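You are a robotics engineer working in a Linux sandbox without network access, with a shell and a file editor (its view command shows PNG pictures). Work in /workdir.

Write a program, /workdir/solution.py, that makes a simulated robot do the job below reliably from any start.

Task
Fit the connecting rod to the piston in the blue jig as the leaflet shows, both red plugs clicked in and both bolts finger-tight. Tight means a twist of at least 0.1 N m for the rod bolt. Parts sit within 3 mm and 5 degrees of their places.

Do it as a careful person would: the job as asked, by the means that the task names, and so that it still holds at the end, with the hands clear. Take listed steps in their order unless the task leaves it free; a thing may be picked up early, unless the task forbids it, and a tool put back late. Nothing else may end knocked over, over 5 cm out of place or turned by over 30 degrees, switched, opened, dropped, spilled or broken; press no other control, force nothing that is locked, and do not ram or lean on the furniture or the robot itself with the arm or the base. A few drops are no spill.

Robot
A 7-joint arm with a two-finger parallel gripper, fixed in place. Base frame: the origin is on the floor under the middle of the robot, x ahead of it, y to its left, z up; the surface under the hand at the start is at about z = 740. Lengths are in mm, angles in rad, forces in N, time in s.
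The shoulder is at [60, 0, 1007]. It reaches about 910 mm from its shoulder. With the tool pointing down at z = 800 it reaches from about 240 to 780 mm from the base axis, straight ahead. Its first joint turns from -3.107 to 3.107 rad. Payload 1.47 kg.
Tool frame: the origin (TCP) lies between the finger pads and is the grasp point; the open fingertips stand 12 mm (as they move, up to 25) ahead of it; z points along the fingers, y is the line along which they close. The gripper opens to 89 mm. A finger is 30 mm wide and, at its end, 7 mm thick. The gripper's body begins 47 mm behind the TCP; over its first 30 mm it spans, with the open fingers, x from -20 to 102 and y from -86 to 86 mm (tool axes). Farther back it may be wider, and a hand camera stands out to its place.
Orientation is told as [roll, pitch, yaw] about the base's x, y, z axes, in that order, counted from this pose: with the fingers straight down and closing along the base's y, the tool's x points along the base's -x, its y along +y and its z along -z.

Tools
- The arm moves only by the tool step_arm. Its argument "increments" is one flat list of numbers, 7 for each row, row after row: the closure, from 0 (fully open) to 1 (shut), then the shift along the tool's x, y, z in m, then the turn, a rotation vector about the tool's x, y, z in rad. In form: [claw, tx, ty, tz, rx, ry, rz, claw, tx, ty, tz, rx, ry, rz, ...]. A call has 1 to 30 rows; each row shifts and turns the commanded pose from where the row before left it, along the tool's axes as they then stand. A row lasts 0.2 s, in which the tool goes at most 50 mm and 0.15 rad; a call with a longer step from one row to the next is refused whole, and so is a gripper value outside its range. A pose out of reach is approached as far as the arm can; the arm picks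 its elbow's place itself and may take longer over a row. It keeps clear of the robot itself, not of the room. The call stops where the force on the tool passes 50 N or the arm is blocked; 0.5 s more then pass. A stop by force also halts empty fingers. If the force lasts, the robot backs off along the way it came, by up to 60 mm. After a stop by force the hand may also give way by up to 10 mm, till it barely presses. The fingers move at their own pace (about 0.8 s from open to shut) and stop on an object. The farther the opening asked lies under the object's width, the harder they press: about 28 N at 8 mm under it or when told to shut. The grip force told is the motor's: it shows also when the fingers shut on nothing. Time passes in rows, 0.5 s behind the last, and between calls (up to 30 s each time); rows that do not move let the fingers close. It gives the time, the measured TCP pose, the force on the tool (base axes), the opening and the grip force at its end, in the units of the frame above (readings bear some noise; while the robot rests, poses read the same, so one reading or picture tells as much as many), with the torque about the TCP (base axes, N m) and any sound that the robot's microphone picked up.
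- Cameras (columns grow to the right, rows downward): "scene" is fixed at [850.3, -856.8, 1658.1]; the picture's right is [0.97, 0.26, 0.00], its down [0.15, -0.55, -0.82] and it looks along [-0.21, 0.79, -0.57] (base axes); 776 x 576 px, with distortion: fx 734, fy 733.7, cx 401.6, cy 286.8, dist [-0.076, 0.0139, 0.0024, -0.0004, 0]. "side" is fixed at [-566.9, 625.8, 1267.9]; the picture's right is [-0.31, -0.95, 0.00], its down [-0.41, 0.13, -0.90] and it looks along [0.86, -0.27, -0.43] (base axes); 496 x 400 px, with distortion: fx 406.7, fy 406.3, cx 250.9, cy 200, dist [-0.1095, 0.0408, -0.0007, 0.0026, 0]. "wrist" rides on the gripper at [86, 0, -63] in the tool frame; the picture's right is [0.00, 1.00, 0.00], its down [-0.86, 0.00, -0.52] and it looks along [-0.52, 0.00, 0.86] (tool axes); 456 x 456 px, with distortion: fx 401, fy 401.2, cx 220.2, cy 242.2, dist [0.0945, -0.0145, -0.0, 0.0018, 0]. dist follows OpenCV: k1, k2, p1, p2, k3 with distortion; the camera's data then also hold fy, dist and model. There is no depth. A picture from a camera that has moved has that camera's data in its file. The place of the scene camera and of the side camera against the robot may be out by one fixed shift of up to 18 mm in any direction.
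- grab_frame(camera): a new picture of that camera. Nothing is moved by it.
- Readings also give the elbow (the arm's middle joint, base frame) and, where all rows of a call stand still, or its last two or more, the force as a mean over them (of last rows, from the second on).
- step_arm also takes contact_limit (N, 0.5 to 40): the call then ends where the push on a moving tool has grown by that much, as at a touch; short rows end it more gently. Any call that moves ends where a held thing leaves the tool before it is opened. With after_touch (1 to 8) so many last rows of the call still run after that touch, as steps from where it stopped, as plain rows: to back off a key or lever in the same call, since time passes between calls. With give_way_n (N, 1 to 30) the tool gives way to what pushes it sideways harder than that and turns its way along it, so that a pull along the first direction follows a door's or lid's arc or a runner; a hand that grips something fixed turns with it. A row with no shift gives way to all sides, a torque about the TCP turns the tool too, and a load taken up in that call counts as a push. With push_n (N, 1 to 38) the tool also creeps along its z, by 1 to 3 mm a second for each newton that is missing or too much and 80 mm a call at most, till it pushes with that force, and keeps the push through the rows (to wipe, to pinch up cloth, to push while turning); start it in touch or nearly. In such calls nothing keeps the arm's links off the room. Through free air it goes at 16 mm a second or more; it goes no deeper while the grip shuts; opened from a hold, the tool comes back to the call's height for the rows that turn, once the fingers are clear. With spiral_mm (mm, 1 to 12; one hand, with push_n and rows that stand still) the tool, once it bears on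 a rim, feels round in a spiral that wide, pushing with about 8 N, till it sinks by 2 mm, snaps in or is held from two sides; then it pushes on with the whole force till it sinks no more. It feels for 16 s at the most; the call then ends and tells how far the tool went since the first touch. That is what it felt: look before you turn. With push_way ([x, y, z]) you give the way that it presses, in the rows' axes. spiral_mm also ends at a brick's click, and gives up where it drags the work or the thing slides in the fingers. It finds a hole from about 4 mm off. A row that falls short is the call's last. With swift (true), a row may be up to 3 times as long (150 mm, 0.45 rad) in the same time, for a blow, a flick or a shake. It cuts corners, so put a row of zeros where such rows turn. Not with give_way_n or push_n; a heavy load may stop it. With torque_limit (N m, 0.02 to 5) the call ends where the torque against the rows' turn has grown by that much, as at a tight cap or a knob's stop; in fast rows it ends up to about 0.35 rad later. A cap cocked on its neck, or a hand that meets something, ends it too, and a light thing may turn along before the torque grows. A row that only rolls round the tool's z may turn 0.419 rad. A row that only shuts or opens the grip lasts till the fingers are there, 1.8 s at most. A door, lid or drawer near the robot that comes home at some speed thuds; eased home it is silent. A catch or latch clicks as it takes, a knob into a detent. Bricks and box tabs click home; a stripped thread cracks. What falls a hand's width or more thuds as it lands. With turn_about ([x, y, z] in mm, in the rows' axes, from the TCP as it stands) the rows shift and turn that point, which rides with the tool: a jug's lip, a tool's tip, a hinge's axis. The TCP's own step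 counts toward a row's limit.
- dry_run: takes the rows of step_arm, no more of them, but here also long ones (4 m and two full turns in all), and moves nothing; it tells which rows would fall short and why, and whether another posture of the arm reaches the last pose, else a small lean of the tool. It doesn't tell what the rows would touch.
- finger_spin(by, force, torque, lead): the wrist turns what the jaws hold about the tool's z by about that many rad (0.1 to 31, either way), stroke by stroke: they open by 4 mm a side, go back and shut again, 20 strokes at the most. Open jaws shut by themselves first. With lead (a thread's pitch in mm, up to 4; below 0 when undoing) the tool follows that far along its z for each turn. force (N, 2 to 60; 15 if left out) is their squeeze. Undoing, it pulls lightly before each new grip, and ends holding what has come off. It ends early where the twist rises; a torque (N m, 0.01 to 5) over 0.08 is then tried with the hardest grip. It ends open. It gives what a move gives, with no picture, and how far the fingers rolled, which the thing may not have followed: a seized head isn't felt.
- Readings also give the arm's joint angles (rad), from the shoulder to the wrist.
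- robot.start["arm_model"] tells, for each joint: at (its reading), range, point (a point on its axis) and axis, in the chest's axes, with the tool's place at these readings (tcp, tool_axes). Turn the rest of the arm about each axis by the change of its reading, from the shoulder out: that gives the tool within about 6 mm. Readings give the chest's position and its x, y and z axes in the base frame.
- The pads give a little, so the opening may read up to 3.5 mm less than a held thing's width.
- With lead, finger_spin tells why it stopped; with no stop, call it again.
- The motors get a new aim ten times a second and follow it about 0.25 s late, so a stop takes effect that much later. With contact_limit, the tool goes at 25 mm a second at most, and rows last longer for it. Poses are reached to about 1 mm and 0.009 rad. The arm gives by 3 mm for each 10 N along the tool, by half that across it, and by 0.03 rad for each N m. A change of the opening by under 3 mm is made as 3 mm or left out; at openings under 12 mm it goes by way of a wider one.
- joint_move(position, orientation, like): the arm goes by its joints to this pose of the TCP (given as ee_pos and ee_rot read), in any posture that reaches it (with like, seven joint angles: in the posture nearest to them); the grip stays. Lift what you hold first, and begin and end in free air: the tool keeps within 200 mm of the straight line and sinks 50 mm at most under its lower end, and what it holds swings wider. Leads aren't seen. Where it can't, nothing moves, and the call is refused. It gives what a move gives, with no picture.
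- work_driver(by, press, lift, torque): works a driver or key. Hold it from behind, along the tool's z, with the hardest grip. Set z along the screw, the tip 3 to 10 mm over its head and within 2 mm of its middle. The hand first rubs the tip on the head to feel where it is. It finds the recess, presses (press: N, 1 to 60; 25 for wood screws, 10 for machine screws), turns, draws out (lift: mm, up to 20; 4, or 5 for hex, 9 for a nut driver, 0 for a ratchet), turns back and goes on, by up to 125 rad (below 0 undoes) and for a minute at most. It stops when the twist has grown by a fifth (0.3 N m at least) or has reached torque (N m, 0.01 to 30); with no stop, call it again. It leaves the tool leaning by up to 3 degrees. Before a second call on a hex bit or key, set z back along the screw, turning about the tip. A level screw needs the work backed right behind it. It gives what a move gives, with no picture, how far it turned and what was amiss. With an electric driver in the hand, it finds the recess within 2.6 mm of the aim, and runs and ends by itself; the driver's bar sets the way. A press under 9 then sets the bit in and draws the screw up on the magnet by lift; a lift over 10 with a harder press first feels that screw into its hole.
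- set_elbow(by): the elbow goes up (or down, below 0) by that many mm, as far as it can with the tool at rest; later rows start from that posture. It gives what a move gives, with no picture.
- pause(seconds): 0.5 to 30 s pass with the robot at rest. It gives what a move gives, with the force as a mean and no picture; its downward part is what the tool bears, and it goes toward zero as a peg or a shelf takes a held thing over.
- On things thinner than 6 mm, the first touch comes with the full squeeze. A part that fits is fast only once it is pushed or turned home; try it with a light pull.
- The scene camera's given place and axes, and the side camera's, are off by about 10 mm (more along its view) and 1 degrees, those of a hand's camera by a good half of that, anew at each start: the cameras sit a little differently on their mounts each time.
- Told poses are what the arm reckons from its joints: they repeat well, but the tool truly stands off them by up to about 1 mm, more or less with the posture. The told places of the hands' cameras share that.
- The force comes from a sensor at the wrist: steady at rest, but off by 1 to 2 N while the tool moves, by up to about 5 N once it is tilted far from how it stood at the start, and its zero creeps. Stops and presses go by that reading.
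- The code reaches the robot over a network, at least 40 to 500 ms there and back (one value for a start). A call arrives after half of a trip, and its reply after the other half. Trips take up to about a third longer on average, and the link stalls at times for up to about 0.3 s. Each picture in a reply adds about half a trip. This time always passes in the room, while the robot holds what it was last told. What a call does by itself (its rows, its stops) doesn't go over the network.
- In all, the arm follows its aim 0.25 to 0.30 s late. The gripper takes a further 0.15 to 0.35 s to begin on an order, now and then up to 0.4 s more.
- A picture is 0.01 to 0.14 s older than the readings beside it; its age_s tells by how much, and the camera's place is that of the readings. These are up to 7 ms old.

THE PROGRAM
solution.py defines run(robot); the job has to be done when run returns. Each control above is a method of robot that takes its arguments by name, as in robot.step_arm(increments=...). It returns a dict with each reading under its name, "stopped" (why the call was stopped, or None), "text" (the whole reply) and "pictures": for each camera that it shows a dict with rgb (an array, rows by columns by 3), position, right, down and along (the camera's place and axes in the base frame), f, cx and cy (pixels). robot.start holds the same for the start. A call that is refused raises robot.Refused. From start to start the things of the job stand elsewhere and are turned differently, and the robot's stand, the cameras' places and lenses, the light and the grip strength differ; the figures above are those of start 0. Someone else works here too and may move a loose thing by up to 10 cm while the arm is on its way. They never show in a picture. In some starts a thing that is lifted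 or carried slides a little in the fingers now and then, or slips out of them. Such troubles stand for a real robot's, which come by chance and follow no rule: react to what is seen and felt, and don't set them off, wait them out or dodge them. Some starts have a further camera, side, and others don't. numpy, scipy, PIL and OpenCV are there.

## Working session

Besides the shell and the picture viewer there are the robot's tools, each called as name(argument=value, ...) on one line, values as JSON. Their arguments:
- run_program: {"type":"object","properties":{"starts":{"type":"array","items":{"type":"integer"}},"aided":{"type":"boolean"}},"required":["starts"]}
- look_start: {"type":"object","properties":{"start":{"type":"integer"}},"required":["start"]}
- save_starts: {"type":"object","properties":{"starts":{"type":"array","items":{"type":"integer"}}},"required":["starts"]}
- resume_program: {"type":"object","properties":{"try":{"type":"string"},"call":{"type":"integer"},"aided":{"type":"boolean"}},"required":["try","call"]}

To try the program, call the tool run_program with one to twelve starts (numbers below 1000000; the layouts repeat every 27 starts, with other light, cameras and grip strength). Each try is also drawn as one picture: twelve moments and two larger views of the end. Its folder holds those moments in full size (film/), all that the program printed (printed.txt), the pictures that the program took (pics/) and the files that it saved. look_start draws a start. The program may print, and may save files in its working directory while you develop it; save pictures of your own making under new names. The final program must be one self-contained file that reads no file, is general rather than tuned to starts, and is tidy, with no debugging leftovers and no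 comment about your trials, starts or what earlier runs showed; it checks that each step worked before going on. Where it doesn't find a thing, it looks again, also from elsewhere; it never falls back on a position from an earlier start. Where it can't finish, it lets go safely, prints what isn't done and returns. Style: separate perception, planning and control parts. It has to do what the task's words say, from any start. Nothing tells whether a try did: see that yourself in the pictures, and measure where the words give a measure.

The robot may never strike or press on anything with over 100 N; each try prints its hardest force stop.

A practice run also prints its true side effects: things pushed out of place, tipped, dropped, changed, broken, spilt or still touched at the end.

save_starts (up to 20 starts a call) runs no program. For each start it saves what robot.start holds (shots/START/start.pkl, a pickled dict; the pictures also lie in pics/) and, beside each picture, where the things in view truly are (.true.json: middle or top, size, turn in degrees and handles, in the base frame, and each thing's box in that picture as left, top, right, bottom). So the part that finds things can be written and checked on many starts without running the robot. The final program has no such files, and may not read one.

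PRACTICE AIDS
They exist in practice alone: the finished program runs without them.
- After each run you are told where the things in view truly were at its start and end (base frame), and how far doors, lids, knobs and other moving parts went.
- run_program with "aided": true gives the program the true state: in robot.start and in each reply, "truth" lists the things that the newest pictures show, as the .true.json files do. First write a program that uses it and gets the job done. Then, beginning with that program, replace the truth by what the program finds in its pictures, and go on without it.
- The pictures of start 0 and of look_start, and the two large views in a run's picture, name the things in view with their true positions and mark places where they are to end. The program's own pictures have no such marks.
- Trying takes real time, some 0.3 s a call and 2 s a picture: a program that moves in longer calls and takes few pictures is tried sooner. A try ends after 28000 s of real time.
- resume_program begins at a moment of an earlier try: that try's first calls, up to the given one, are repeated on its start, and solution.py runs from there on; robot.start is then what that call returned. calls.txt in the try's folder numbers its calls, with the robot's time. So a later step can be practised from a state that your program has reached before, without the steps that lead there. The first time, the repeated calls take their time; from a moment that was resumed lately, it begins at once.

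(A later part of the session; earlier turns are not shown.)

```bash
cd /workdir && cat src/d4_fixtures.py src/d5_parts.py src/d6_scene.py
```

```text
class Clues:
    """What a view shows besides the known bodies: edges, sorted by their direction, and colours."""

    DIRECTIONS = 8

    def __init__(self, view, white, solid, flat):
        """Things may lie on the flat bodies, but not on the solid ones."""
        self.view, self.tints = view, view.tints - white
        known = cv2.dilate(view.silhouette([*solid, *view.fingers]).astype(np.uint8), np.ones((5, 5)))
        self.open = (known == 0) & ~view.silhouette([Body(s, body.T) for body in flat for s in body.mesh.solids[1:]])
        for body in flat:
            Outline(view, body, [other for other in flat if other is not body]).draw(known, 4)
        self.unknown = known == 0
        gx, gy = view.gradients
        xx, xy, yy = (np.einsum("ijk,ijk->ij", a, b) for a, b in ((gx, gx), (gx, gy), (gy, gy)))
        floor = 1.0 + np.median(np.sqrt(xx + yy))
        self.edges = []
        for angle in np.arange(self.DIRECTIONS) * np.pi / self.DIRECTIONS:
            across = np.maximum(xx * math.cos(angle) ** 2 + xy * math.sin(2 * angle) + yy * math.sin(angle) ** 2, 0)
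            clear = np.maximum(np.sqrt(across) - 1.5 * np.sqrt(np.abs(xx + yy - across)) - floor, 0) * self.unknown
            self.edges.append(cv2.GaussianBlur(cv2.dilate(clear / (clear + 6), np.ones((3, 3))), (0, 0), 1.0))
        self.edges = np.array(self.edges)

    def explain(self, body):
        """Takes the edges of a body that has been found out of the clues."""
        covered = cv2.dilate(self.view.silhouette([body]).astype(np.uint8), np.ones((5, 5))) > 0
        self.edges[:, covered], self.unknown[covered] = 0, False

    def support(self, body, others, shifts):
        """For each shift of the body, how far its outline runs along edges, less what chance would give."""
        outline = Outline(self.view, body, [*others, *self.view.fingers])
        some = slice(None, None, 1 + len(outline.uv) // 70)
        uv = outline.uv[some] + np.einsum("nij,sj->sni", outline.slopes[some], shifts, optimize=True)
        column, row = np.moveaxis(np.clip(np.rint(uv).astype(int), 0, self.view.size - 1), 2, 0)
        angles = np.arctan2(*outline.normals[some].T[::-1])
        direction = np.rint(angles / np.pi * self.DIRECTIONS).astype(int) % self.DIRECTIONS
        found = self.edges[direction, row, column] - np.where(self.unknown[row, column], 0.3, 0.1)
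        return found @ outline.weights[some] * some.step


def best_shift(body, clues, others, shifts):
    """The support of the body at the best of the shifts, and its pose there."""
    support = sum(clue.support(body, others, shifts) for clue in clues)
    return support.max(), shifted(body.T, shifts[np.argmax(support)])


class Chart:
    """A map of the bench as seen from above, in the jig's frame."""

    CELL = 3.0

    def __init__(self, jig):
        self.jig = jig
        xs, ys = span(-480, BENCH[1, 0], self.CELL), span(BENCH[0, 1], BENCH[1, 1], self.CELL)
        self.points = apply(jig, np.stack([*np.meshgrid(xs, ys), np.zeros((len(ys), len(xs)))], -1))

    def layers(self, views, images, masks, height):
        """What each image shows of the level at that height: NaN where its mask or its frame hides it."""
        found = []
        for view, image, mask in zip(views, images, masks):
            uv = view.project(self.points + height * Z)
            layer = sample(image.astype(np.float32), uv)
            layer[~view.within(uv) | (sample(mask.astype(np.uint8), uv) == 0)] = np.nan
            found.append(layer)
        return np.array(found)


def middle_values(layers, share=0.5):
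    """The value at that share of the way from the least to the greatest of the layers; 0 where none has one."""
    count = np.isfinite(layers).sum(0, keepdims=True)
    rank = np.floor(share * np.maximum(count - 1, 0) + 0.5).astype(int)
    return np.nan_to_num(np.take_along_axis(np.sort(layers, axis=0), rank, 0)[0])


def likeness(tints, colour, tolerance=0.2):
    return np.exp(-0.5 * np.sum(np.square(tints - TINTS[colour]), axis=-1) / tolerance ** 2)


def find_plate(chart, likely, mesh):
    """The pose, but for a half turn, in which the mesh's base plate best covers a likely patch of the chart."""
    low, high = mesh.solids[0].low, mesh.solids[0].high
    cells = np.stack(np.meshgrid(*[span(-55, 55, 1) * Chart.CELL] * 2), -1)
    best, found = 0.0, None
    for yaw in rad(span(-90, 87, 3)):
        beyond = np.max(np.abs(cells @ turn(Z * yaw)[:2, :2]) - (high - low)[:2] / 2, axis=-1)
        inside, around = beyond < 0, (beyond > 0) & (beyond < 14)
        fit = cv2.filter2D(likely, -1, inside / inside.sum() - around / around.sum(), borderType=cv2.BORDER_CONSTANT)
        _, most, _, (column, row) = cv2.minMaxLoc(fit)
        if most > best:
            best, found = most, pose(chart.points[row, column], chart.jig[:3, :3] @ turn(Z * yaw))
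    return [found @ side @ pose(-(low + high) / 2 * [1, 1, 0]) for side in (np.eye(4), HALF_TURN)] if best > 0.2 else []


def nearest_views(views, point, screens, count):
    """The views that show the point best, from sides as different as may be."""
    seeing = [view for view in views if view.sees(point[None], screens, 25)[0]]
    ways = np.array([view.position - point for view in seeing]).reshape(-1, 3)
    worth, chosen = 1 / np.linalg.norm(ways, axis=1), []
    for _ in range(min(count, len(seeing))):
        best = int(np.argmax(worth))
        chosen.append(seeing[best])
        worth *= np.minimum(0.3 + np.linalg.norm(unit(ways) - unit(ways[best]), axis=1), 1)
        worth[best] = 0
    return chosen


ON_BENCH = spread([8, 8, 0.3, 0.002, 0.002, 0.1])


def find_fixture(mesh, guesses, views, others, least):
    """The body, standing on the bench near one of the guesses, that the views bear out best; or None."""
    clues = [Clues(view, 0, others, []) for view in views]
    shifts = grid(span(-33, 33, 3), span(-33, 33, 3), [0])
    guesses = sorted((best_shift(Body(mesh, T), clues, others, shifts) for T in guesses), key=lambda guess: -guess[0])
    bodies = [Body(mesh, fitted(Body(mesh, T), views, others, ON_BENCH, (8, 4, 2, 2))) for _, T in guesses[:4]]
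    shares = [evidence(body, views, others)[0] for body in bodies]
    return bodies[int(np.argmax(shares))] if max(shares, default=0) > least else None


def find_fixtures(jig, views):
    """The bench's tint in the views, and by name those of the stand, the boards and the leaflet that they show."""
    chart, others = Chart(jig), [Body(JIG, jig), Body(PISTON, jig)]
    masks = [~view.silhouette([*others, *view.fingers]) for view in views]
    tints = middle_values(chart.layers(views, [view.tints for view in views], masks, BOARD_TOP))
    white = np.median(tints[np.linalg.norm(tints, axis=2) > 0], axis=0)
    for _ in range(2):
        white = np.median(tints[np.linalg.norm(tints - white, axis=2) < 0.2], axis=0)
    found = {}
    for name, mesh, colour in (("stand", STAND, "orange"), ("wide board", WIDE_BOARD, "wood"),
                               ("narrow board", NARROW_BOARD, "wood")):
        likely = likeness(tints - white, colour)
        for body in found.values():
            likely[body.mesh.distance(apply(inv(body.T), chart.points + 4 * Z), 5) < 3] = 0
        guesses = [T @ spin(Z, rad(yaw)) for T in find_plate(chart, likely, mesh) for yaw in (-2, 0, 2)]
        near = nearest_views(views, guesses[0][:3, 3] + 15 * Z, others, 7) if guesses else []
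        body = near and find_fixture(mesh, guesses, near, [*others, *found.values()], 0.25)
        if body:
            found[name] = body
    guesses = [jig @ pose((x, y, 0), turn(Z * rad(yaw))) for x, y, yaw in grid((-600, -540, -480), (-15, 45), span(-16, 16, 2))]
    near = nearest_views(views, apply(jig, (-350, -40, 100)), others, 6)
    body = near and find_fixture(LEAFLET, guesses, near, [*others, *found.values()], 0.2)
    if body:
        found["leaflet"] = body
    return white, found


def stir_of(chart, clues):
    """Where on the chart the views agree that something unknown lies, from 0 to 1."""
    disc, stirs = cv2.getStructuringElement(cv2.MORPH_ELLIPSE, (15, 15)), []
    for clue in clues:
        colourful = np.maximum(likeness(clue.tints, "red", 0.3), likeness(clue.tints, "yellow", 0.3))
        stir = np.maximum(clue.edges.max(0), colourful)
        stirs.append(cv2.GaussianBlur(cv2.morphologyEx(stir, cv2.MORPH_CLOSE, disc), (0, 0), 2))
    views, masks = [clue.view for clue in clues], [clue.open for clue in clues]
    found = []
    for height in (6, 15, 26):
        layers = chart.layers(views, stirs, masks, height)
        found.append(middle_values(layers, 0.25) * (np.isfinite(layers).sum(0) > 1))
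    return cv2.GaussianBlur(np.max(found, axis=0), (0, 0), 1)


def colour_error(part, clues):
    """How far the middle tint of the pixels that the part would cover is from its own."""
    tints = np.concatenate([clue.tints[clue.view.silhouette([part]) & clue.open] for clue in clues])
    return np.linalg.norm(np.median(tints, axis=0) - TINTS[part.kind.colour]) if len(tints) else 0.0


def shows_colour(clues, spot, colour):
    around = (spot + grid(span(-14, 14, 2), span(-14, 14, 2), [12]))[None]
    shares = [np.mean(likeness(sample(clue.tints, clue.view.project(around)), colour, 0.3) > 0.6) for clue in clues]
    return np.median(shares) > 0.04


def convincing(kind):
    """The share of its edges that has to show, for a part to be believed; its colour may speak for it."""
    return 0.33 if kind.colour == "grey" else 0.27


def credible(part, others, jig, lacking):
    """Whether a part that has just been found is likely to be real: the odder it lies, the better it has to show."""
    skin = apply(part.T, part.kind.skin)
    sunk = min(body.mesh.distance(apply(inv(body.T), skin), 5).min() for body in others)
    odd = not part.lying and part.kind.colour not in ("red", "yellow")
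    return (-2.5 < sunk < 3 and in_box(apply(inv(jig), part.middle)[:2], *BENCH)
            and part.share > convincing(part.kind) + 0.1 * odd + 0.1 * (lacking[part.kind] <= 0))


def recognise(spot, clues, others, floors, jig, lacking):
    """The part that best explains the clues near the spot, lying on or between the floors; or None."""
    views, guesses = [clue.view for clue in clues], []
    for kind in STOCK:
        if kind is not ROD and shows_colour(clues, spot, kind.colour):
            reach = min(kind.mesh.radius, 36)
            shifts = grid(span(-reach, reach, 2), span(-reach, reach, 2), floors)
            shifts = shifts[np.hypot(*shifts[:, :2].T) <= reach]
            found = [best_shift(Part(kind, shifted(T, spot)), clues[:4], others, shifts) for T in kind.lies]
            guesses += [(support, Part(kind, T)) for support, T in sorted(found, key=lambda guess: -guess[0])[:3]]
    parts = [measured(part, views, others, jig[2, 3], (6, 4, 2, 2))
             for _, part in sorted(guesses, key=lambda guess: -guess[0])[:9]]
    parts = [part for part in parts if credible(part, others, jig, lacking) and colour_error(part, clues) < 0.3]
    return max(parts, key=lambda part: (part.share - 0.24) * part.length, default=None)


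def find_parts(chart, views, white, solid, flat, lacking):
    """The parts that the views show besides the known bodies, and the spots that stay unexplained.

    Faint traces are followed only while parts are lacking.
    """
    clues = {view: Clues(view, white, solid, flat) for view in views}
    stir, found, doubts = stir_of(chart, list(clues.values())), [], []
    lacking = collections.Counter(lacking)
    while stir.max() > (0.3 if +lacking else 0.55) and len(doubts) < (8 if +lacking else 3):
        spot, others = chart.points[np.unravel_index(np.argmax(stir), stir.shape)], [*solid, *flat, *found]
        stir[np.linalg.norm(chart.points - spot, axis=2) < 16] = 0
        near = [clues[view] for view in nearest_views(views, spot + 12 * Z, others, 6)]
        raised = any(body.mesh.distance(apply(inv(body.T), spot + 6 * Z), 40) < 40
                     for body in flat if body.mesh is not BENCH_TOP)
        floors = (0, 4, 8, 11.5) if raised else (0,)
        part = recognise(spot, near, others, floors, chart.jig, lacking) if len(near) > 1 else None
        if part is None:
            doubts.append(spot)
            continue
        found.append(part)
        lacking[part.kind] -= 1
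        for height in (5, 15, 26):
            stir[part.mesh.distance(apply(inv(part.T), chart.points + height * Z), 20) < 18] = 0
        for clue in clues.values():
            clue.explain(part)
    return found, doubts


def clamped(kind, in_hand, hold):
    """The hold once the jaws have shut on a part that stood at in_hand: they centre it and leave it only its swivel."""
    middle = apply(in_hand, kind.mesh.middle) * [1, 0, 1]
    R = turn(Y * rotvec((in_hand @ hold)[:3, :3])[1]) @ hold[:3, :3].T
    return inv(pose(middle - R @ kind.mesh.middle, R))


def between_pads(part, view, others, searching=False):
    """The part as the view shows it, if it can only have slid or swivelled between the pads."""
    axes, in_hand = view.tool[:3, :3], apply(inv(view.tool) @ part.T, part.mesh.points)
    beyond = np.hypot(np.maximum(np.abs(in_hand[:, 0]) - 14, 0), np.maximum(in_hand[:, 2] - fingertip(view.opening) + 1, 0))
    pivot = np.average(part.mesh.points, axis=0, weights=np.exp(-beyond))
    moves = grid((-5, 0, 5), [0], (-5, 0, 5), [0], (-0.4, 0, 0.4), [0]) if searching else np.zeros((1, 6))
    starts = [stepped(part.T, np.kron(np.eye(2), axes) @ move, pivot) for move in moves]
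    return best_fit(part.kind, starts, [view], others, spread([0.6, 0.3, 0.6, 0.004, 0.04, 0.004], axes), pivot=pivot)


def seated(seat, views, others):
    """The part in or over its seat as the views show it; in doubt, it is taken to be in."""
    within = best_fit(seat.kind, [seat.T], views, others, spread([0.4, 0.4, 0.4, 0.01, 0.01, 0.01]), (4, 2, 2))
    anyhow = best_fit(seat.kind, [seat.short(rise) for rise in (0, 3, 6, 10)], views, others, spread([2, 2, 3, 0.1, 0.1, 0.1]))
    return within if within.share > 0.92 * anyhow.share else anyhow


def common_shift(bodies, view, others):
    """The small shift of all the bodies that lays their edges best on those of the view."""
    outlines = [Outline(view, body, [*(other for other in others if other is not body), *view.fingers])
                for body in bodies]
    rows = [(outline.pull, *outline.search(4), outline.weights) for outline in outlines]
    return settle(*map(np.concatenate, zip(*rows)), np.eye(3) / 0.5 ** 2, np.zeros(3), 4)[0]


class Scene:
    """What is known of the bench: the jig, the fixtures, the loose parts and, by their seats, the fitted ones."""

    def __init__(self, jig):
        self.jig, self.white = jig, np.zeros(2)
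        self.jig_body, self.piston = Body(JIG, jig), Body(PISTON, jig)
        self.fixtures, self.loose, self.fitted = {}, [], {}

    def bodies(self, *without):
        known = [self.jig_body, self.piston, *self.fixtures.values(), *self.loose, *self.fitted.values()]
        return [body for body in known if body not in without]

    def obstacles(self, *without):
        unseen = [] if "leaflet" in self.fixtures else [Body(LEFT_END, self.jig)]
        return [*self.bodies(*without), *unseen, Body(ROOM, self.jig)]

    def lacking(self):
        known = collections.Counter(part.kind for part in [*self.loose, *self.fitted.values()])
        return collections.Counter(STOCK) - known

    def chart_fixtures(self, views):
        self.white, found = find_fixtures(self.jig, views)
        self.fixtures.update(found)
        if "stand" in self.fixtures and self.lacking()[ROD]:
            self.loose.append(Part(ROD, self.fixtures["stand"].T @ pose((0, 0, STAND_HEIGHT))))

    def confirm(self, part, views):
        """Fits a loose part to the views, or forgets it if they don't show it; tells which."""
        found = measured(part, views, self.bodies(part), self.jig[2, 3])
        if found.share < convincing(part.kind):
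            self.loose.remove(part)
            return False
        part.T, part.share, part.lying = found.T, found.share, found.lying
        return True

    def review(self, views):
        """Brings the loose parts up to date with the views; gives the spots that stay unexplained."""
        for part in [part for part in self.loose if part.kind is not ROD]:
            near = nearest_views(views, part.middle, self.bodies(part), 5)
            if len(near) > 1:
                self.confirm(part, near)
        flat = [self.jig_body, Body(BENCH_TOP, self.jig), *(b for b in self.fixtures.values() if b.mesh is not LEAFLET)]
        lacking = {kind: count for kind, count in self.lacking().items() if kind is not ROD}
        found, doubts = find_parts(Chart(self.jig), views, self.white, self.bodies(*flat), flat, lacking)
        self.loose += found
        return doubts

    def candidates(self, seat):
        """The loose parts that could fill the seat: the surest first, and of these the one that is turned most like it."""
        parts = sorted((part for part in self.loose if part.kind is seat.kind), key=lambda part: -part.share)
        wanted = STOCK[seat.kind] - sum(part.kind is seat.kind for part in self.fitted.values())
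        return sorted(parts[:wanted], key=lambda part: seat.kind.misfit(part.T, seat.T)[1]) + parts[wanted:]
```

```bash
cd /workdir && cat src/p1_kin.py src/p2_room.py src/p3_route.py
```

```text
# ======================================================================================
# Planning
# ======================================================================================

class Kinematics:
    """Forward and inverse kinematics of the arm, for many postures at once."""

    ABOVE_LOW = np.array([0.1, 0.1, 0.1, 0.6, 0.2, 0.2, 0.25])
    BELOW_HIGH = np.array([0.1, 0.1, 0.1, 0.15, 0.2, 0.2, 0.25])

    def __init__(self, start):
        model = start["arm_model"]
        chest = pose(start["chest position"], np.array(start["chest axes"]).T)
        self.zero = np.array(model["at"])
        self.points = apply(chest, model["point"])
        self.axes = unit(np.array(model["axis"]) @ chest[:3, :3].T)
        axes = Rotation.from_matrix(np.array(model["tool_axes"]).T).as_matrix()
        self.tool = chest @ pose(model["tcp"], axes)
        self.low, self.high = np.array(model["range"]).T
        self.shoulder = self.points[1]
        self.cross = np.array([np.cross(np.eye(3), a) for a in self.axes])

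    def forward(self, q):
        """Tool poses, and a point and the axis of each joint."""
        q = np.atleast_2d(q) - self.zero
        n = len(q)
        R, t = np.tile(np.eye(3), (n, 1, 1)), np.zeros((n, 3))
        points, axes = np.empty((n, 7, 3)), np.empty((n, 7, 3))
        for i, K in enumerate(self.cross):
            points[:, i], axes[:, i] = R @ self.points[i] + t, R @ self.axes[i]
            s, c = np.sin(q[:, i, None, None]), np.cos(q[:, i, None, None])
            R = R @ (np.eye(3) + s * K + (1 - c) * (K @ K))
            t = points[:, i] - R @ self.points[i]
        T = np.tile(np.eye(4), (n, 1, 1))
        T[:, :3, :3], T[:, :3, 3] = R @ self.tool[:3, :3], R @ self.tool[:3, 3] + t
        return T, points, axes

    def refine(self, goals, q, rounds=25):
        """Postures near q that reach the goals, joint 3 held; and whether they do."""
        q = np.array(q, float)
        free = [0, 1, 3, 4, 5, 6]
        error = np.zeros((len(q), 6))
        busy = np.arange(len(q))
        for _ in range(rounds):
            T, points, axes = self.forward(q[busy])
            G = goals[busy]
            error[busy, :3] = (G[:, :3, 3] - T[:, :3, 3]) / 300
            error[busy, 3:] = rotvec(G[:, :3, :3] @ T[:, :3, :3].transpose(0, 2, 1))
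            J = np.concatenate([np.cross(axes, T[:, None, :3, 3] - points) / 300, axes], 2)[:, free]
            step = np.linalg.solve(J @ J.transpose(0, 2, 1) + 4e-4 * np.eye(6),
                                   J @ error[busy, :, None])[..., 0]
            step /= np.maximum(1, np.abs(step).max(1, keepdims=True) / 0.5)
            q[busy[:, None], free] += step
            q[:, 3] = np.maximum(q[:, 3], self.low[3] + self.ABOVE_LOW[3] - 0.02)
            busy = busy[np.abs(error[busy]).max(1) > 3e-4]
            if not len(busy):
                break
        return q, np.abs(error).max(1) < 1e-3

    def within_limits(self, q):
        return np.all((q > self.low + self.ABOVE_LOW) & (q < self.high - self.BELOW_HIGH), axis=-1)

    def solve(self, goals, swing=0.0, bend=1.4):
        """Elbow-up postures for the goals, with joint 3 at swing; and which of them are valid."""
        goals = np.asarray(goals).reshape(-1, 4, 4)
        wrist = goals[:, :3, 3] - 250 * goals[:, :3, 2] - self.shoulder
        q = np.tile([0.0, 0.35, swing, 1.35, 0.0, bend, 0.0], (len(goals), 1))
        q[:, 0] = np.arctan2(wrist[:, 1], wrist[:, 0]) - 0.7 * swing
        T = self.forward(q)[0]
        D = T[:, :3, :3].transpose(0, 2, 1) @ goals[:, :3, :3]
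        q[:, 6] = np.arctan2(D[:, 1, 0] - D[:, 0, 1], D[:, 0, 0] + D[:, 1, 1])
        q, reached = self.refine(goals, q)
        q[:, [0, 4, 6]] = (q[:, [0, 4, 6]] + np.pi) % (2 * np.pi) - np.pi
        return q, reached & self.within_limits(q)

    def in_reach(self, goals):
        wrist = goals[:, :3, 3] - 247 * goals[:, :3, 2]
        return np.linalg.norm(wrist - self.shoulder, axis=1) < 730

    @staticmethod
    def strain(q):
        """A cost for postures that are near a limit, stretched, folded or at the wrist's dead point."""
        def over(value, limit):
            return np.maximum(value - limit, 0)

        _, _, swing, elbow, roll, bend, twirl = q.T
        return (0.4 * np.abs(swing) + 2 * over(elbow, 2.55) + 2 * over(0.95, elbow) + 0.4 * over(np.abs(roll), 1.2)
                + 3 * over(0.45, np.abs(bend)) + 0.3 * (bend < 0) + 1.5 * over(np.abs(twirl), 2.1))


class Balls:
    """A cluster of balls that stands for a piece of the robot, or for what it carries."""

    def __init__(self, *sets):
        self.centres = np.concatenate([centres for _, centres in sets])
        self.radii = np.concatenate([np.full(len(centres), float(radius)) for radius, centres in sets])
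        self.middle = (self.centres.min(0) + self.centres.max(0)) / 2
        self.bound = np.max(np.linalg.norm(self.centres - self.middle, axis=1) + self.radii)

    def clearance(self, poses, bodies, cap):
        """Least distance, up to cap, of the cluster from the bodies at each of the poses."""
        least = np.full(len(poses), float(cap))
        middles = poses[:, :3, :3] @ self.middle + poses[:, :3, 3]
        for body in bodies:
            reach = self.bound + cap
            near = np.flatnonzero(body.mesh.distance(apply(inv(body.T), middles), reach + 1) < reach)
            for index in np.array_split(near, 1 + len(near) // 2000) if len(near) else ():
                local = inv(body.T) @ poses[index]
                points = self.centres @ local[:, :3, :3].transpose(0, 2, 1) + local[:, None, :3, 3]
                found = body.mesh.distance(points, self.radii.max() + cap) - self.radii
                least[index] = np.minimum(least[index], found.min(1))
        return least


def both_sides(points):
    return np.concatenate([points, points * [1, -1, 1]])


@functools.lru_cache(None)
def blades(opening):
    """The thin ends of the fingers, which have to go close to things."""
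    half, tip = opening / 2, fingertip(opening)
    points = grid(span(-15.4, 15.4, 3.85), (half, half + 3.7, half + 7.4), tip - span(0, 16, 4))
    skin = (np.abs(points[:, 0]) > 15) | (np.abs(points[:, 1] - half - 3.7) > 1) | (points[:, 2] > tip - 1)
    return Balls((0, both_sides(points[skin])),
                 (6, both_sides(grid((-10.5, -3.5, 3.5, 10.5), [half + 6.5], tip - span(22, 43, 7)))))


@functools.lru_cache(None)
def bulk(opening):
    """The rest of the hand: knuckles, body, camera and wrist."""
    half, tip = opening / 2, fingertip(opening)
    link = math.asin((half - 9) / 55) + rad(24.4)
    knuckle = np.array([0, 29.5 + 55.5 * math.sin(link), -93 + 55.5 * math.cos(link)])
    links = np.concatenate([np.linspace(end, knuckle, 5) for end in ([0, 35, -91], [0, half + 22, tip - 61])])
    return [Balls((10, both_sides(links)), (10, both_sides(grid((-6, 6), [half + 11], [tip - 50])))),
            Balls((13, grid((-9, 9), span(-38, 38, 19), [-59])), (28, grid([0], (-24, 0, 24), [-90])),
                  (37, grid([0], (-12, 12), [-125])), (14, grid([-43], (-6, 6), (-90, -108)))),
            Balls((20, grid([90], (-10, 0, 10), [-82])), (12, np.linspace([45, 0, -121], [75, 0, -98], 3))),
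            Balls((44, grid([0], [0], span(-215, -165, 25))), (55, grid([0], [0], [-245])))]


def load_of(kind, hold):
    """A part that is held with the tool at `hold` in its own frame."""
    return Balls((0, apply(inv(hold), kind.skin)))


class Space:
    """Tells how clear of a set of bodies the robot stays."""

    def __init__(self, kinematics, bodies):
        self.kinematics = kinematics
        self.bodies = [*bodies, Body(PEDESTAL, np.eye(4))]

    def of_bulk(self, poses, opening, cap):
        least = np.full(len(poses), float(cap))
        for balls in bulk(opening):
            index = np.flatnonzero(least > 0)
            found = balls.clearance(poses[index], [*self.bodies, Body(TRUNK, np.eye(4))], cap)
            least[index] = np.minimum(least[index], found)
        return least

    def of_blades(self, poses, opening, cap):
        return blades(opening).clearance(poses, self.bodies, cap)

    def of_arm(self, q, cap):
        _, joints, _ = self.kinematics.forward(q)
        elbow, wrist, neck = joints[:, 3], joints[:, 5], joints[:, 6]
        shares = np.linspace(0, 1, 6)[:, None, None]
        centres = np.concatenate([elbow + shares * (wrist - elbow), [(wrist + neck) / 2]])
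        radii = np.array([105, 95, 85, 75, 70, 70, 65])[:, None]
        found = [body.mesh.distance(apply(inv(body.T), centres), 105 + cap) - radii for body in self.bodies]
        found.append(TRUNK.distance(centres[3:], 105 + cap) - 40)
        return np.minimum(np.concatenate(found).min(0), cap)

    def margins(self, q, opening, load=None, poses=None, cap=15):
        """Least clearance of the whole robot and its load in each of the postures."""
        poses = self.kinematics.forward(q)[0] if poses is None else poses
        found = [self.of_bulk(poses, opening, cap + 2) - 2, self.of_blades(poses, opening, cap), self.of_arm(q, cap)]
        if load is not None:
            found.append(load.clearance(poses, self.bodies, cap))
        return np.min(found, axis=0)

    def postures(self, goals):
        """The easiest free posture for each tool pose, and its cost, which is infinite without one."""
        best, costs = np.zeros((len(goals), 7)), np.full(len(goals), np.inf)
        index = np.flatnonzero(self.kinematics.in_reach(goals))
        for swing, bend in ((0, 1.4), (0, -0.7), (0.7, 1.0), (-0.7, 1.0)):
            if not len(index):
                break
            q, reached = self.kinematics.solve(goals[index], swing, bend)
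            room = self.of_arm(q, 25)
            cost = np.where(reached & (room > 3), self.kinematics.strain(q) + 0.003 * (25 - room) ** 2, np.inf)
            better = cost < costs[index]
            best[index[better]], costs[index[better]] = q[better], cost[better]
            index = index[(costs[index] > 0.5) & (q[:, 3] > 0.9)]
        return best, costs

    def line(self, q, start, end, opening, load=None, least=0.5):
        """The posture at the end of a straight move from posture q, or None if it is not free."""
        count = 2 + int(np.dot(gap(start, end), (1, 150)) / 6)
        poses = np.array([between(start, end, s) for s in np.linspace(0, 1, count)])
        path, reached = self.kinematics.refine(poses, np.tile(q, (count, 1)))
        if not reached.all() or not self.kinematics.within_limits(path[1:]).all():
            return None
        if np.abs(np.diff(path, axis=0)).max() > 0.15:
            return None
        margins = self.margins(path, opening, load, poses, cap=5)
        return path[-1] if margins.min() > min(least, margins[0] - 0.3, max(margins[-1] - 0.3, 0.5)) else None


class Router:
    """Finds ways between postures: by straight moves out of a tight place, by the joints through free air."""

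    AIR = 11.0
    EFFORT = np.array([1.0, 1.0, 0.6, 0.8, 0.5, 0.6, 0.25])

    def __init__(self, space, opening, load):
        self.space, self.opening, self.load = space, opening, load
        self.kinematics = space.kinematics

    def exits(self, q, T):
        """Ways into free air of one straight move each. A way is a list of poses with their postures."""
        home = heading(self.kinematics.shoulder - T[:3, 3])
        slanting = [unit(level(home + rad(aside)) + rise * Z)
                    for rise in (1.0, 3.0, 0.2) for aside in (0, 45, -45, 90, -90, 135, -135)]
        found = []
        for way in (Z, -T[:3, 2], *slanting):
            if len(found) >= 6:
                break
            here, posture = T, q
            for length in (40, 100, 180, 270):
                there = shifted(T, way * length)
                here, posture = there, self.space.line(posture, here, there, self.opening, self.load, 2.5)
                if posture is None:
                    break
                if self.space.margins(posture[None], self.opening, self.load)[0] > self.AIR:
                    found.append([(there, posture)])
        return found

    def crooked_exits(self, q, T):
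        """Ways into free air of several straight moves, found by growing a tree of short moves at random."""
        poses, postures, parents = T[None], q[None], np.array([0])
        room = self.space.margins(postures, self.opening, self.load, poses)
        floor, shares, count = min(room[0] - 0.3, 0.5), np.arange(1, 7) / 6, 80
        for _ in range(45):
            heights = poses[:, 2, 3] - BENCH_HEIGHT
            if np.any((room > self.AIR) & (heights > 290)):
                break
            marks = (poses[:, :3] @ [[0, 90], [0, 0], [0, -90], [1, 1]]).reshape(-1, 6) // 30
            _, cell, crowd = np.unique(marks, axis=0, return_inverse=True, return_counts=True)
            odds = np.exp(room / 6 + np.minimum(heights, 300) / 35) / crowd[cell.ravel()] ** 1.5
            origins = DICE.choice(len(poses), count, p=odds / odds.sum())
            shifts = 36 * unit(DICE.normal(size=(count, 3)) + 0.4 * Z)
            turns = DICE.normal(size=(count, 3)) * DICE.uniform(0, 0.12, (count, 1))
            tried = np.repeat(poses[origins], len(shares), axis=0)
            tried[:, :3, 3] += (shifts[:, None] * shares[:, None]).reshape(-1, 3)
            tried[:, :3, :3] = turn((turns[:, None] * shares[:, None]).reshape(-1, 3)) @ tried[:, :3, :3]
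            before = np.repeat(postures[origins], len(shares), axis=0)
            reached, valid = self.kinematics.refine(tried, before, 10)
            margins = self.space.margins(reached, self.opening, self.load, tried)
            valid &= self.kinematics.within_limits(reached) & (np.abs(reached - before).max(1) < 0.5)
            valid &= margins > np.repeat(np.clip(room[origins] - 0.7, floor, 3), len(shares))
            lengths = np.cumprod(valid.reshape(count, -1), axis=1).sum(1)
            ends = (np.arange(count) * len(shares) + lengths - 1)[lengths > 0]
            poses, postures, room, parents = (np.concatenate(pair) for pair in (
                (poses, tried[ends]), (postures, reached[ends]), (room, margins[ends]), (parents, origins[lengths > 0])))
        found = []
        for end in [i for i in np.argsort(-poses[:, 2, 3]) if room[i] > self.AIR][:2]:
            chain = [end]
            while chain[0]:
                chain.insert(0, parents[chain[0]])
            way = self._straightened([(poses[i], postures[i]) for i in chain])
            found += [way[:n] for n in range(1, len(way) + 1)
                      if self.space.margins(way[n - 1][1][None], self.opening, self.load)[0] > self.AIR]
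        return found

    def _straightened(self, chain):
        """The chain's links after the first, without those that a straight move can skip."""
        way, at = [], 0
        while at < len(chain) - 1:
            here, q = chain[at]
            at = next((i for i in range(min(at + 8, len(chain) - 1), at + 1, -1)
                       if self.space.line(q, here, chain[i][0], self.opening, self.load, 3) is not None), at + 1)
            way.append(chain[at])
        return way

    def is_free(self, a, b):
        path = np.linspace(a, b, 2 + int(np.sum(np.abs(b - a) * self.EFFORT) / 0.02))
        return all(self.space.margins(q, self.opening, self.load).min() > self.AIR - 1 for q in (path[::9], path))

    def hubs(self, a, b, aside):
        """Drawn-in postures in free air, with the tool down or with the wrist as in a or b."""
        faces = np.linspace(a[0] + 0.7 * a[2], b[0] + 0.7 * b[2], 3)
        found = []
        for (lean, elbow), by in itertools.product(((-0.48, 1.8), (-0.3, 1.95), (-0.1, 1.65)), aside):
            found += [[face + by, lean, 0, elbow, 0, np.pi - lean - elbow, (a[6] + b[6]) / 2] for face in faces]
            found += [[face + by, lean, 0, elbow, *end[4:]] for face, end in zip(faces[::2], (a, b))]
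        found = np.array(found)
        found = found[(self.space.margins(found, self.opening, self.load) > self.AIR) & (np.abs(found[:, 0]) < 2.6)]
        return list(zip(self.kinematics.forward(found)[0], found))

    def route(self, start, start_pose, goal, goal_pose):
        """Legs (tool pose, posture, whether straight) from start to goal, or None."""
        if self.is_free(start, goal):
            return [(goal_pose, goal, False)]
        ends = [(start_pose, start), (goal_pose, goal)]
        outs, ins = self.exits(start, start_pose), self.exits(goal, goal_pose)
        legs = self._search(ends, outs, ins, self.hubs(start, goal, [0]))
        return legs or self._search(ends, outs + self.crooked_exits(start, start_pose),
                                    ins + self.crooked_exits(goal, goal_pose), self.hubs(start, goal, [0, -0.9, 0.9]))

    def _search(self, ends, outs, ins, hubs):
        nodes = [*ends, *(way[-1] for way in outs + ins), *hubs]
        q = np.array([posture for _, posture in nodes])
        cost = np.abs(q[:, None] - q) @ self.EFFORT + 0.4
        for end in (0, 1):
            if self.space.margins(q[end][None], self.opening, self.load)[0] < self.AIR - 1:
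                cost[end] = cost[:, end] = np.inf
        known = {(0, 2 + i): [(*link, True) for link in way] for i, way in enumerate(outs)}
        known.update({(2 + len(outs) + i, 1): [(*link, True) for link in [*way[-2::-1], ends[1]]]
                      for i, way in enumerate(ins)})
        for (i, j), legs in known.items():
            cost[i, j] = np.abs(q[i] - q[j]) @ self.EFFORT + 0.4 * len(legs)
        cost[0, 1] = np.inf
        while True:
            lengths, before = csgraph.dijkstra(cost, indices=0, return_predecessors=True)
            if not np.isfinite(lengths[1]):
                return None
            path = [1]
            while path[0] != 0:
                path.insert(0, before[path[0]])
            for i, j in zip(path, path[1:]):
                if (i, j) not in known and not self.is_free(q[i], q[j]):
                    cost[i, j] = np.inf
                    break
                known.setdefault((i, j), [(*nodes[j], False)])
            else:
                return [leg for edge in zip(path, path[1:]) for leg in known[edge]]
```

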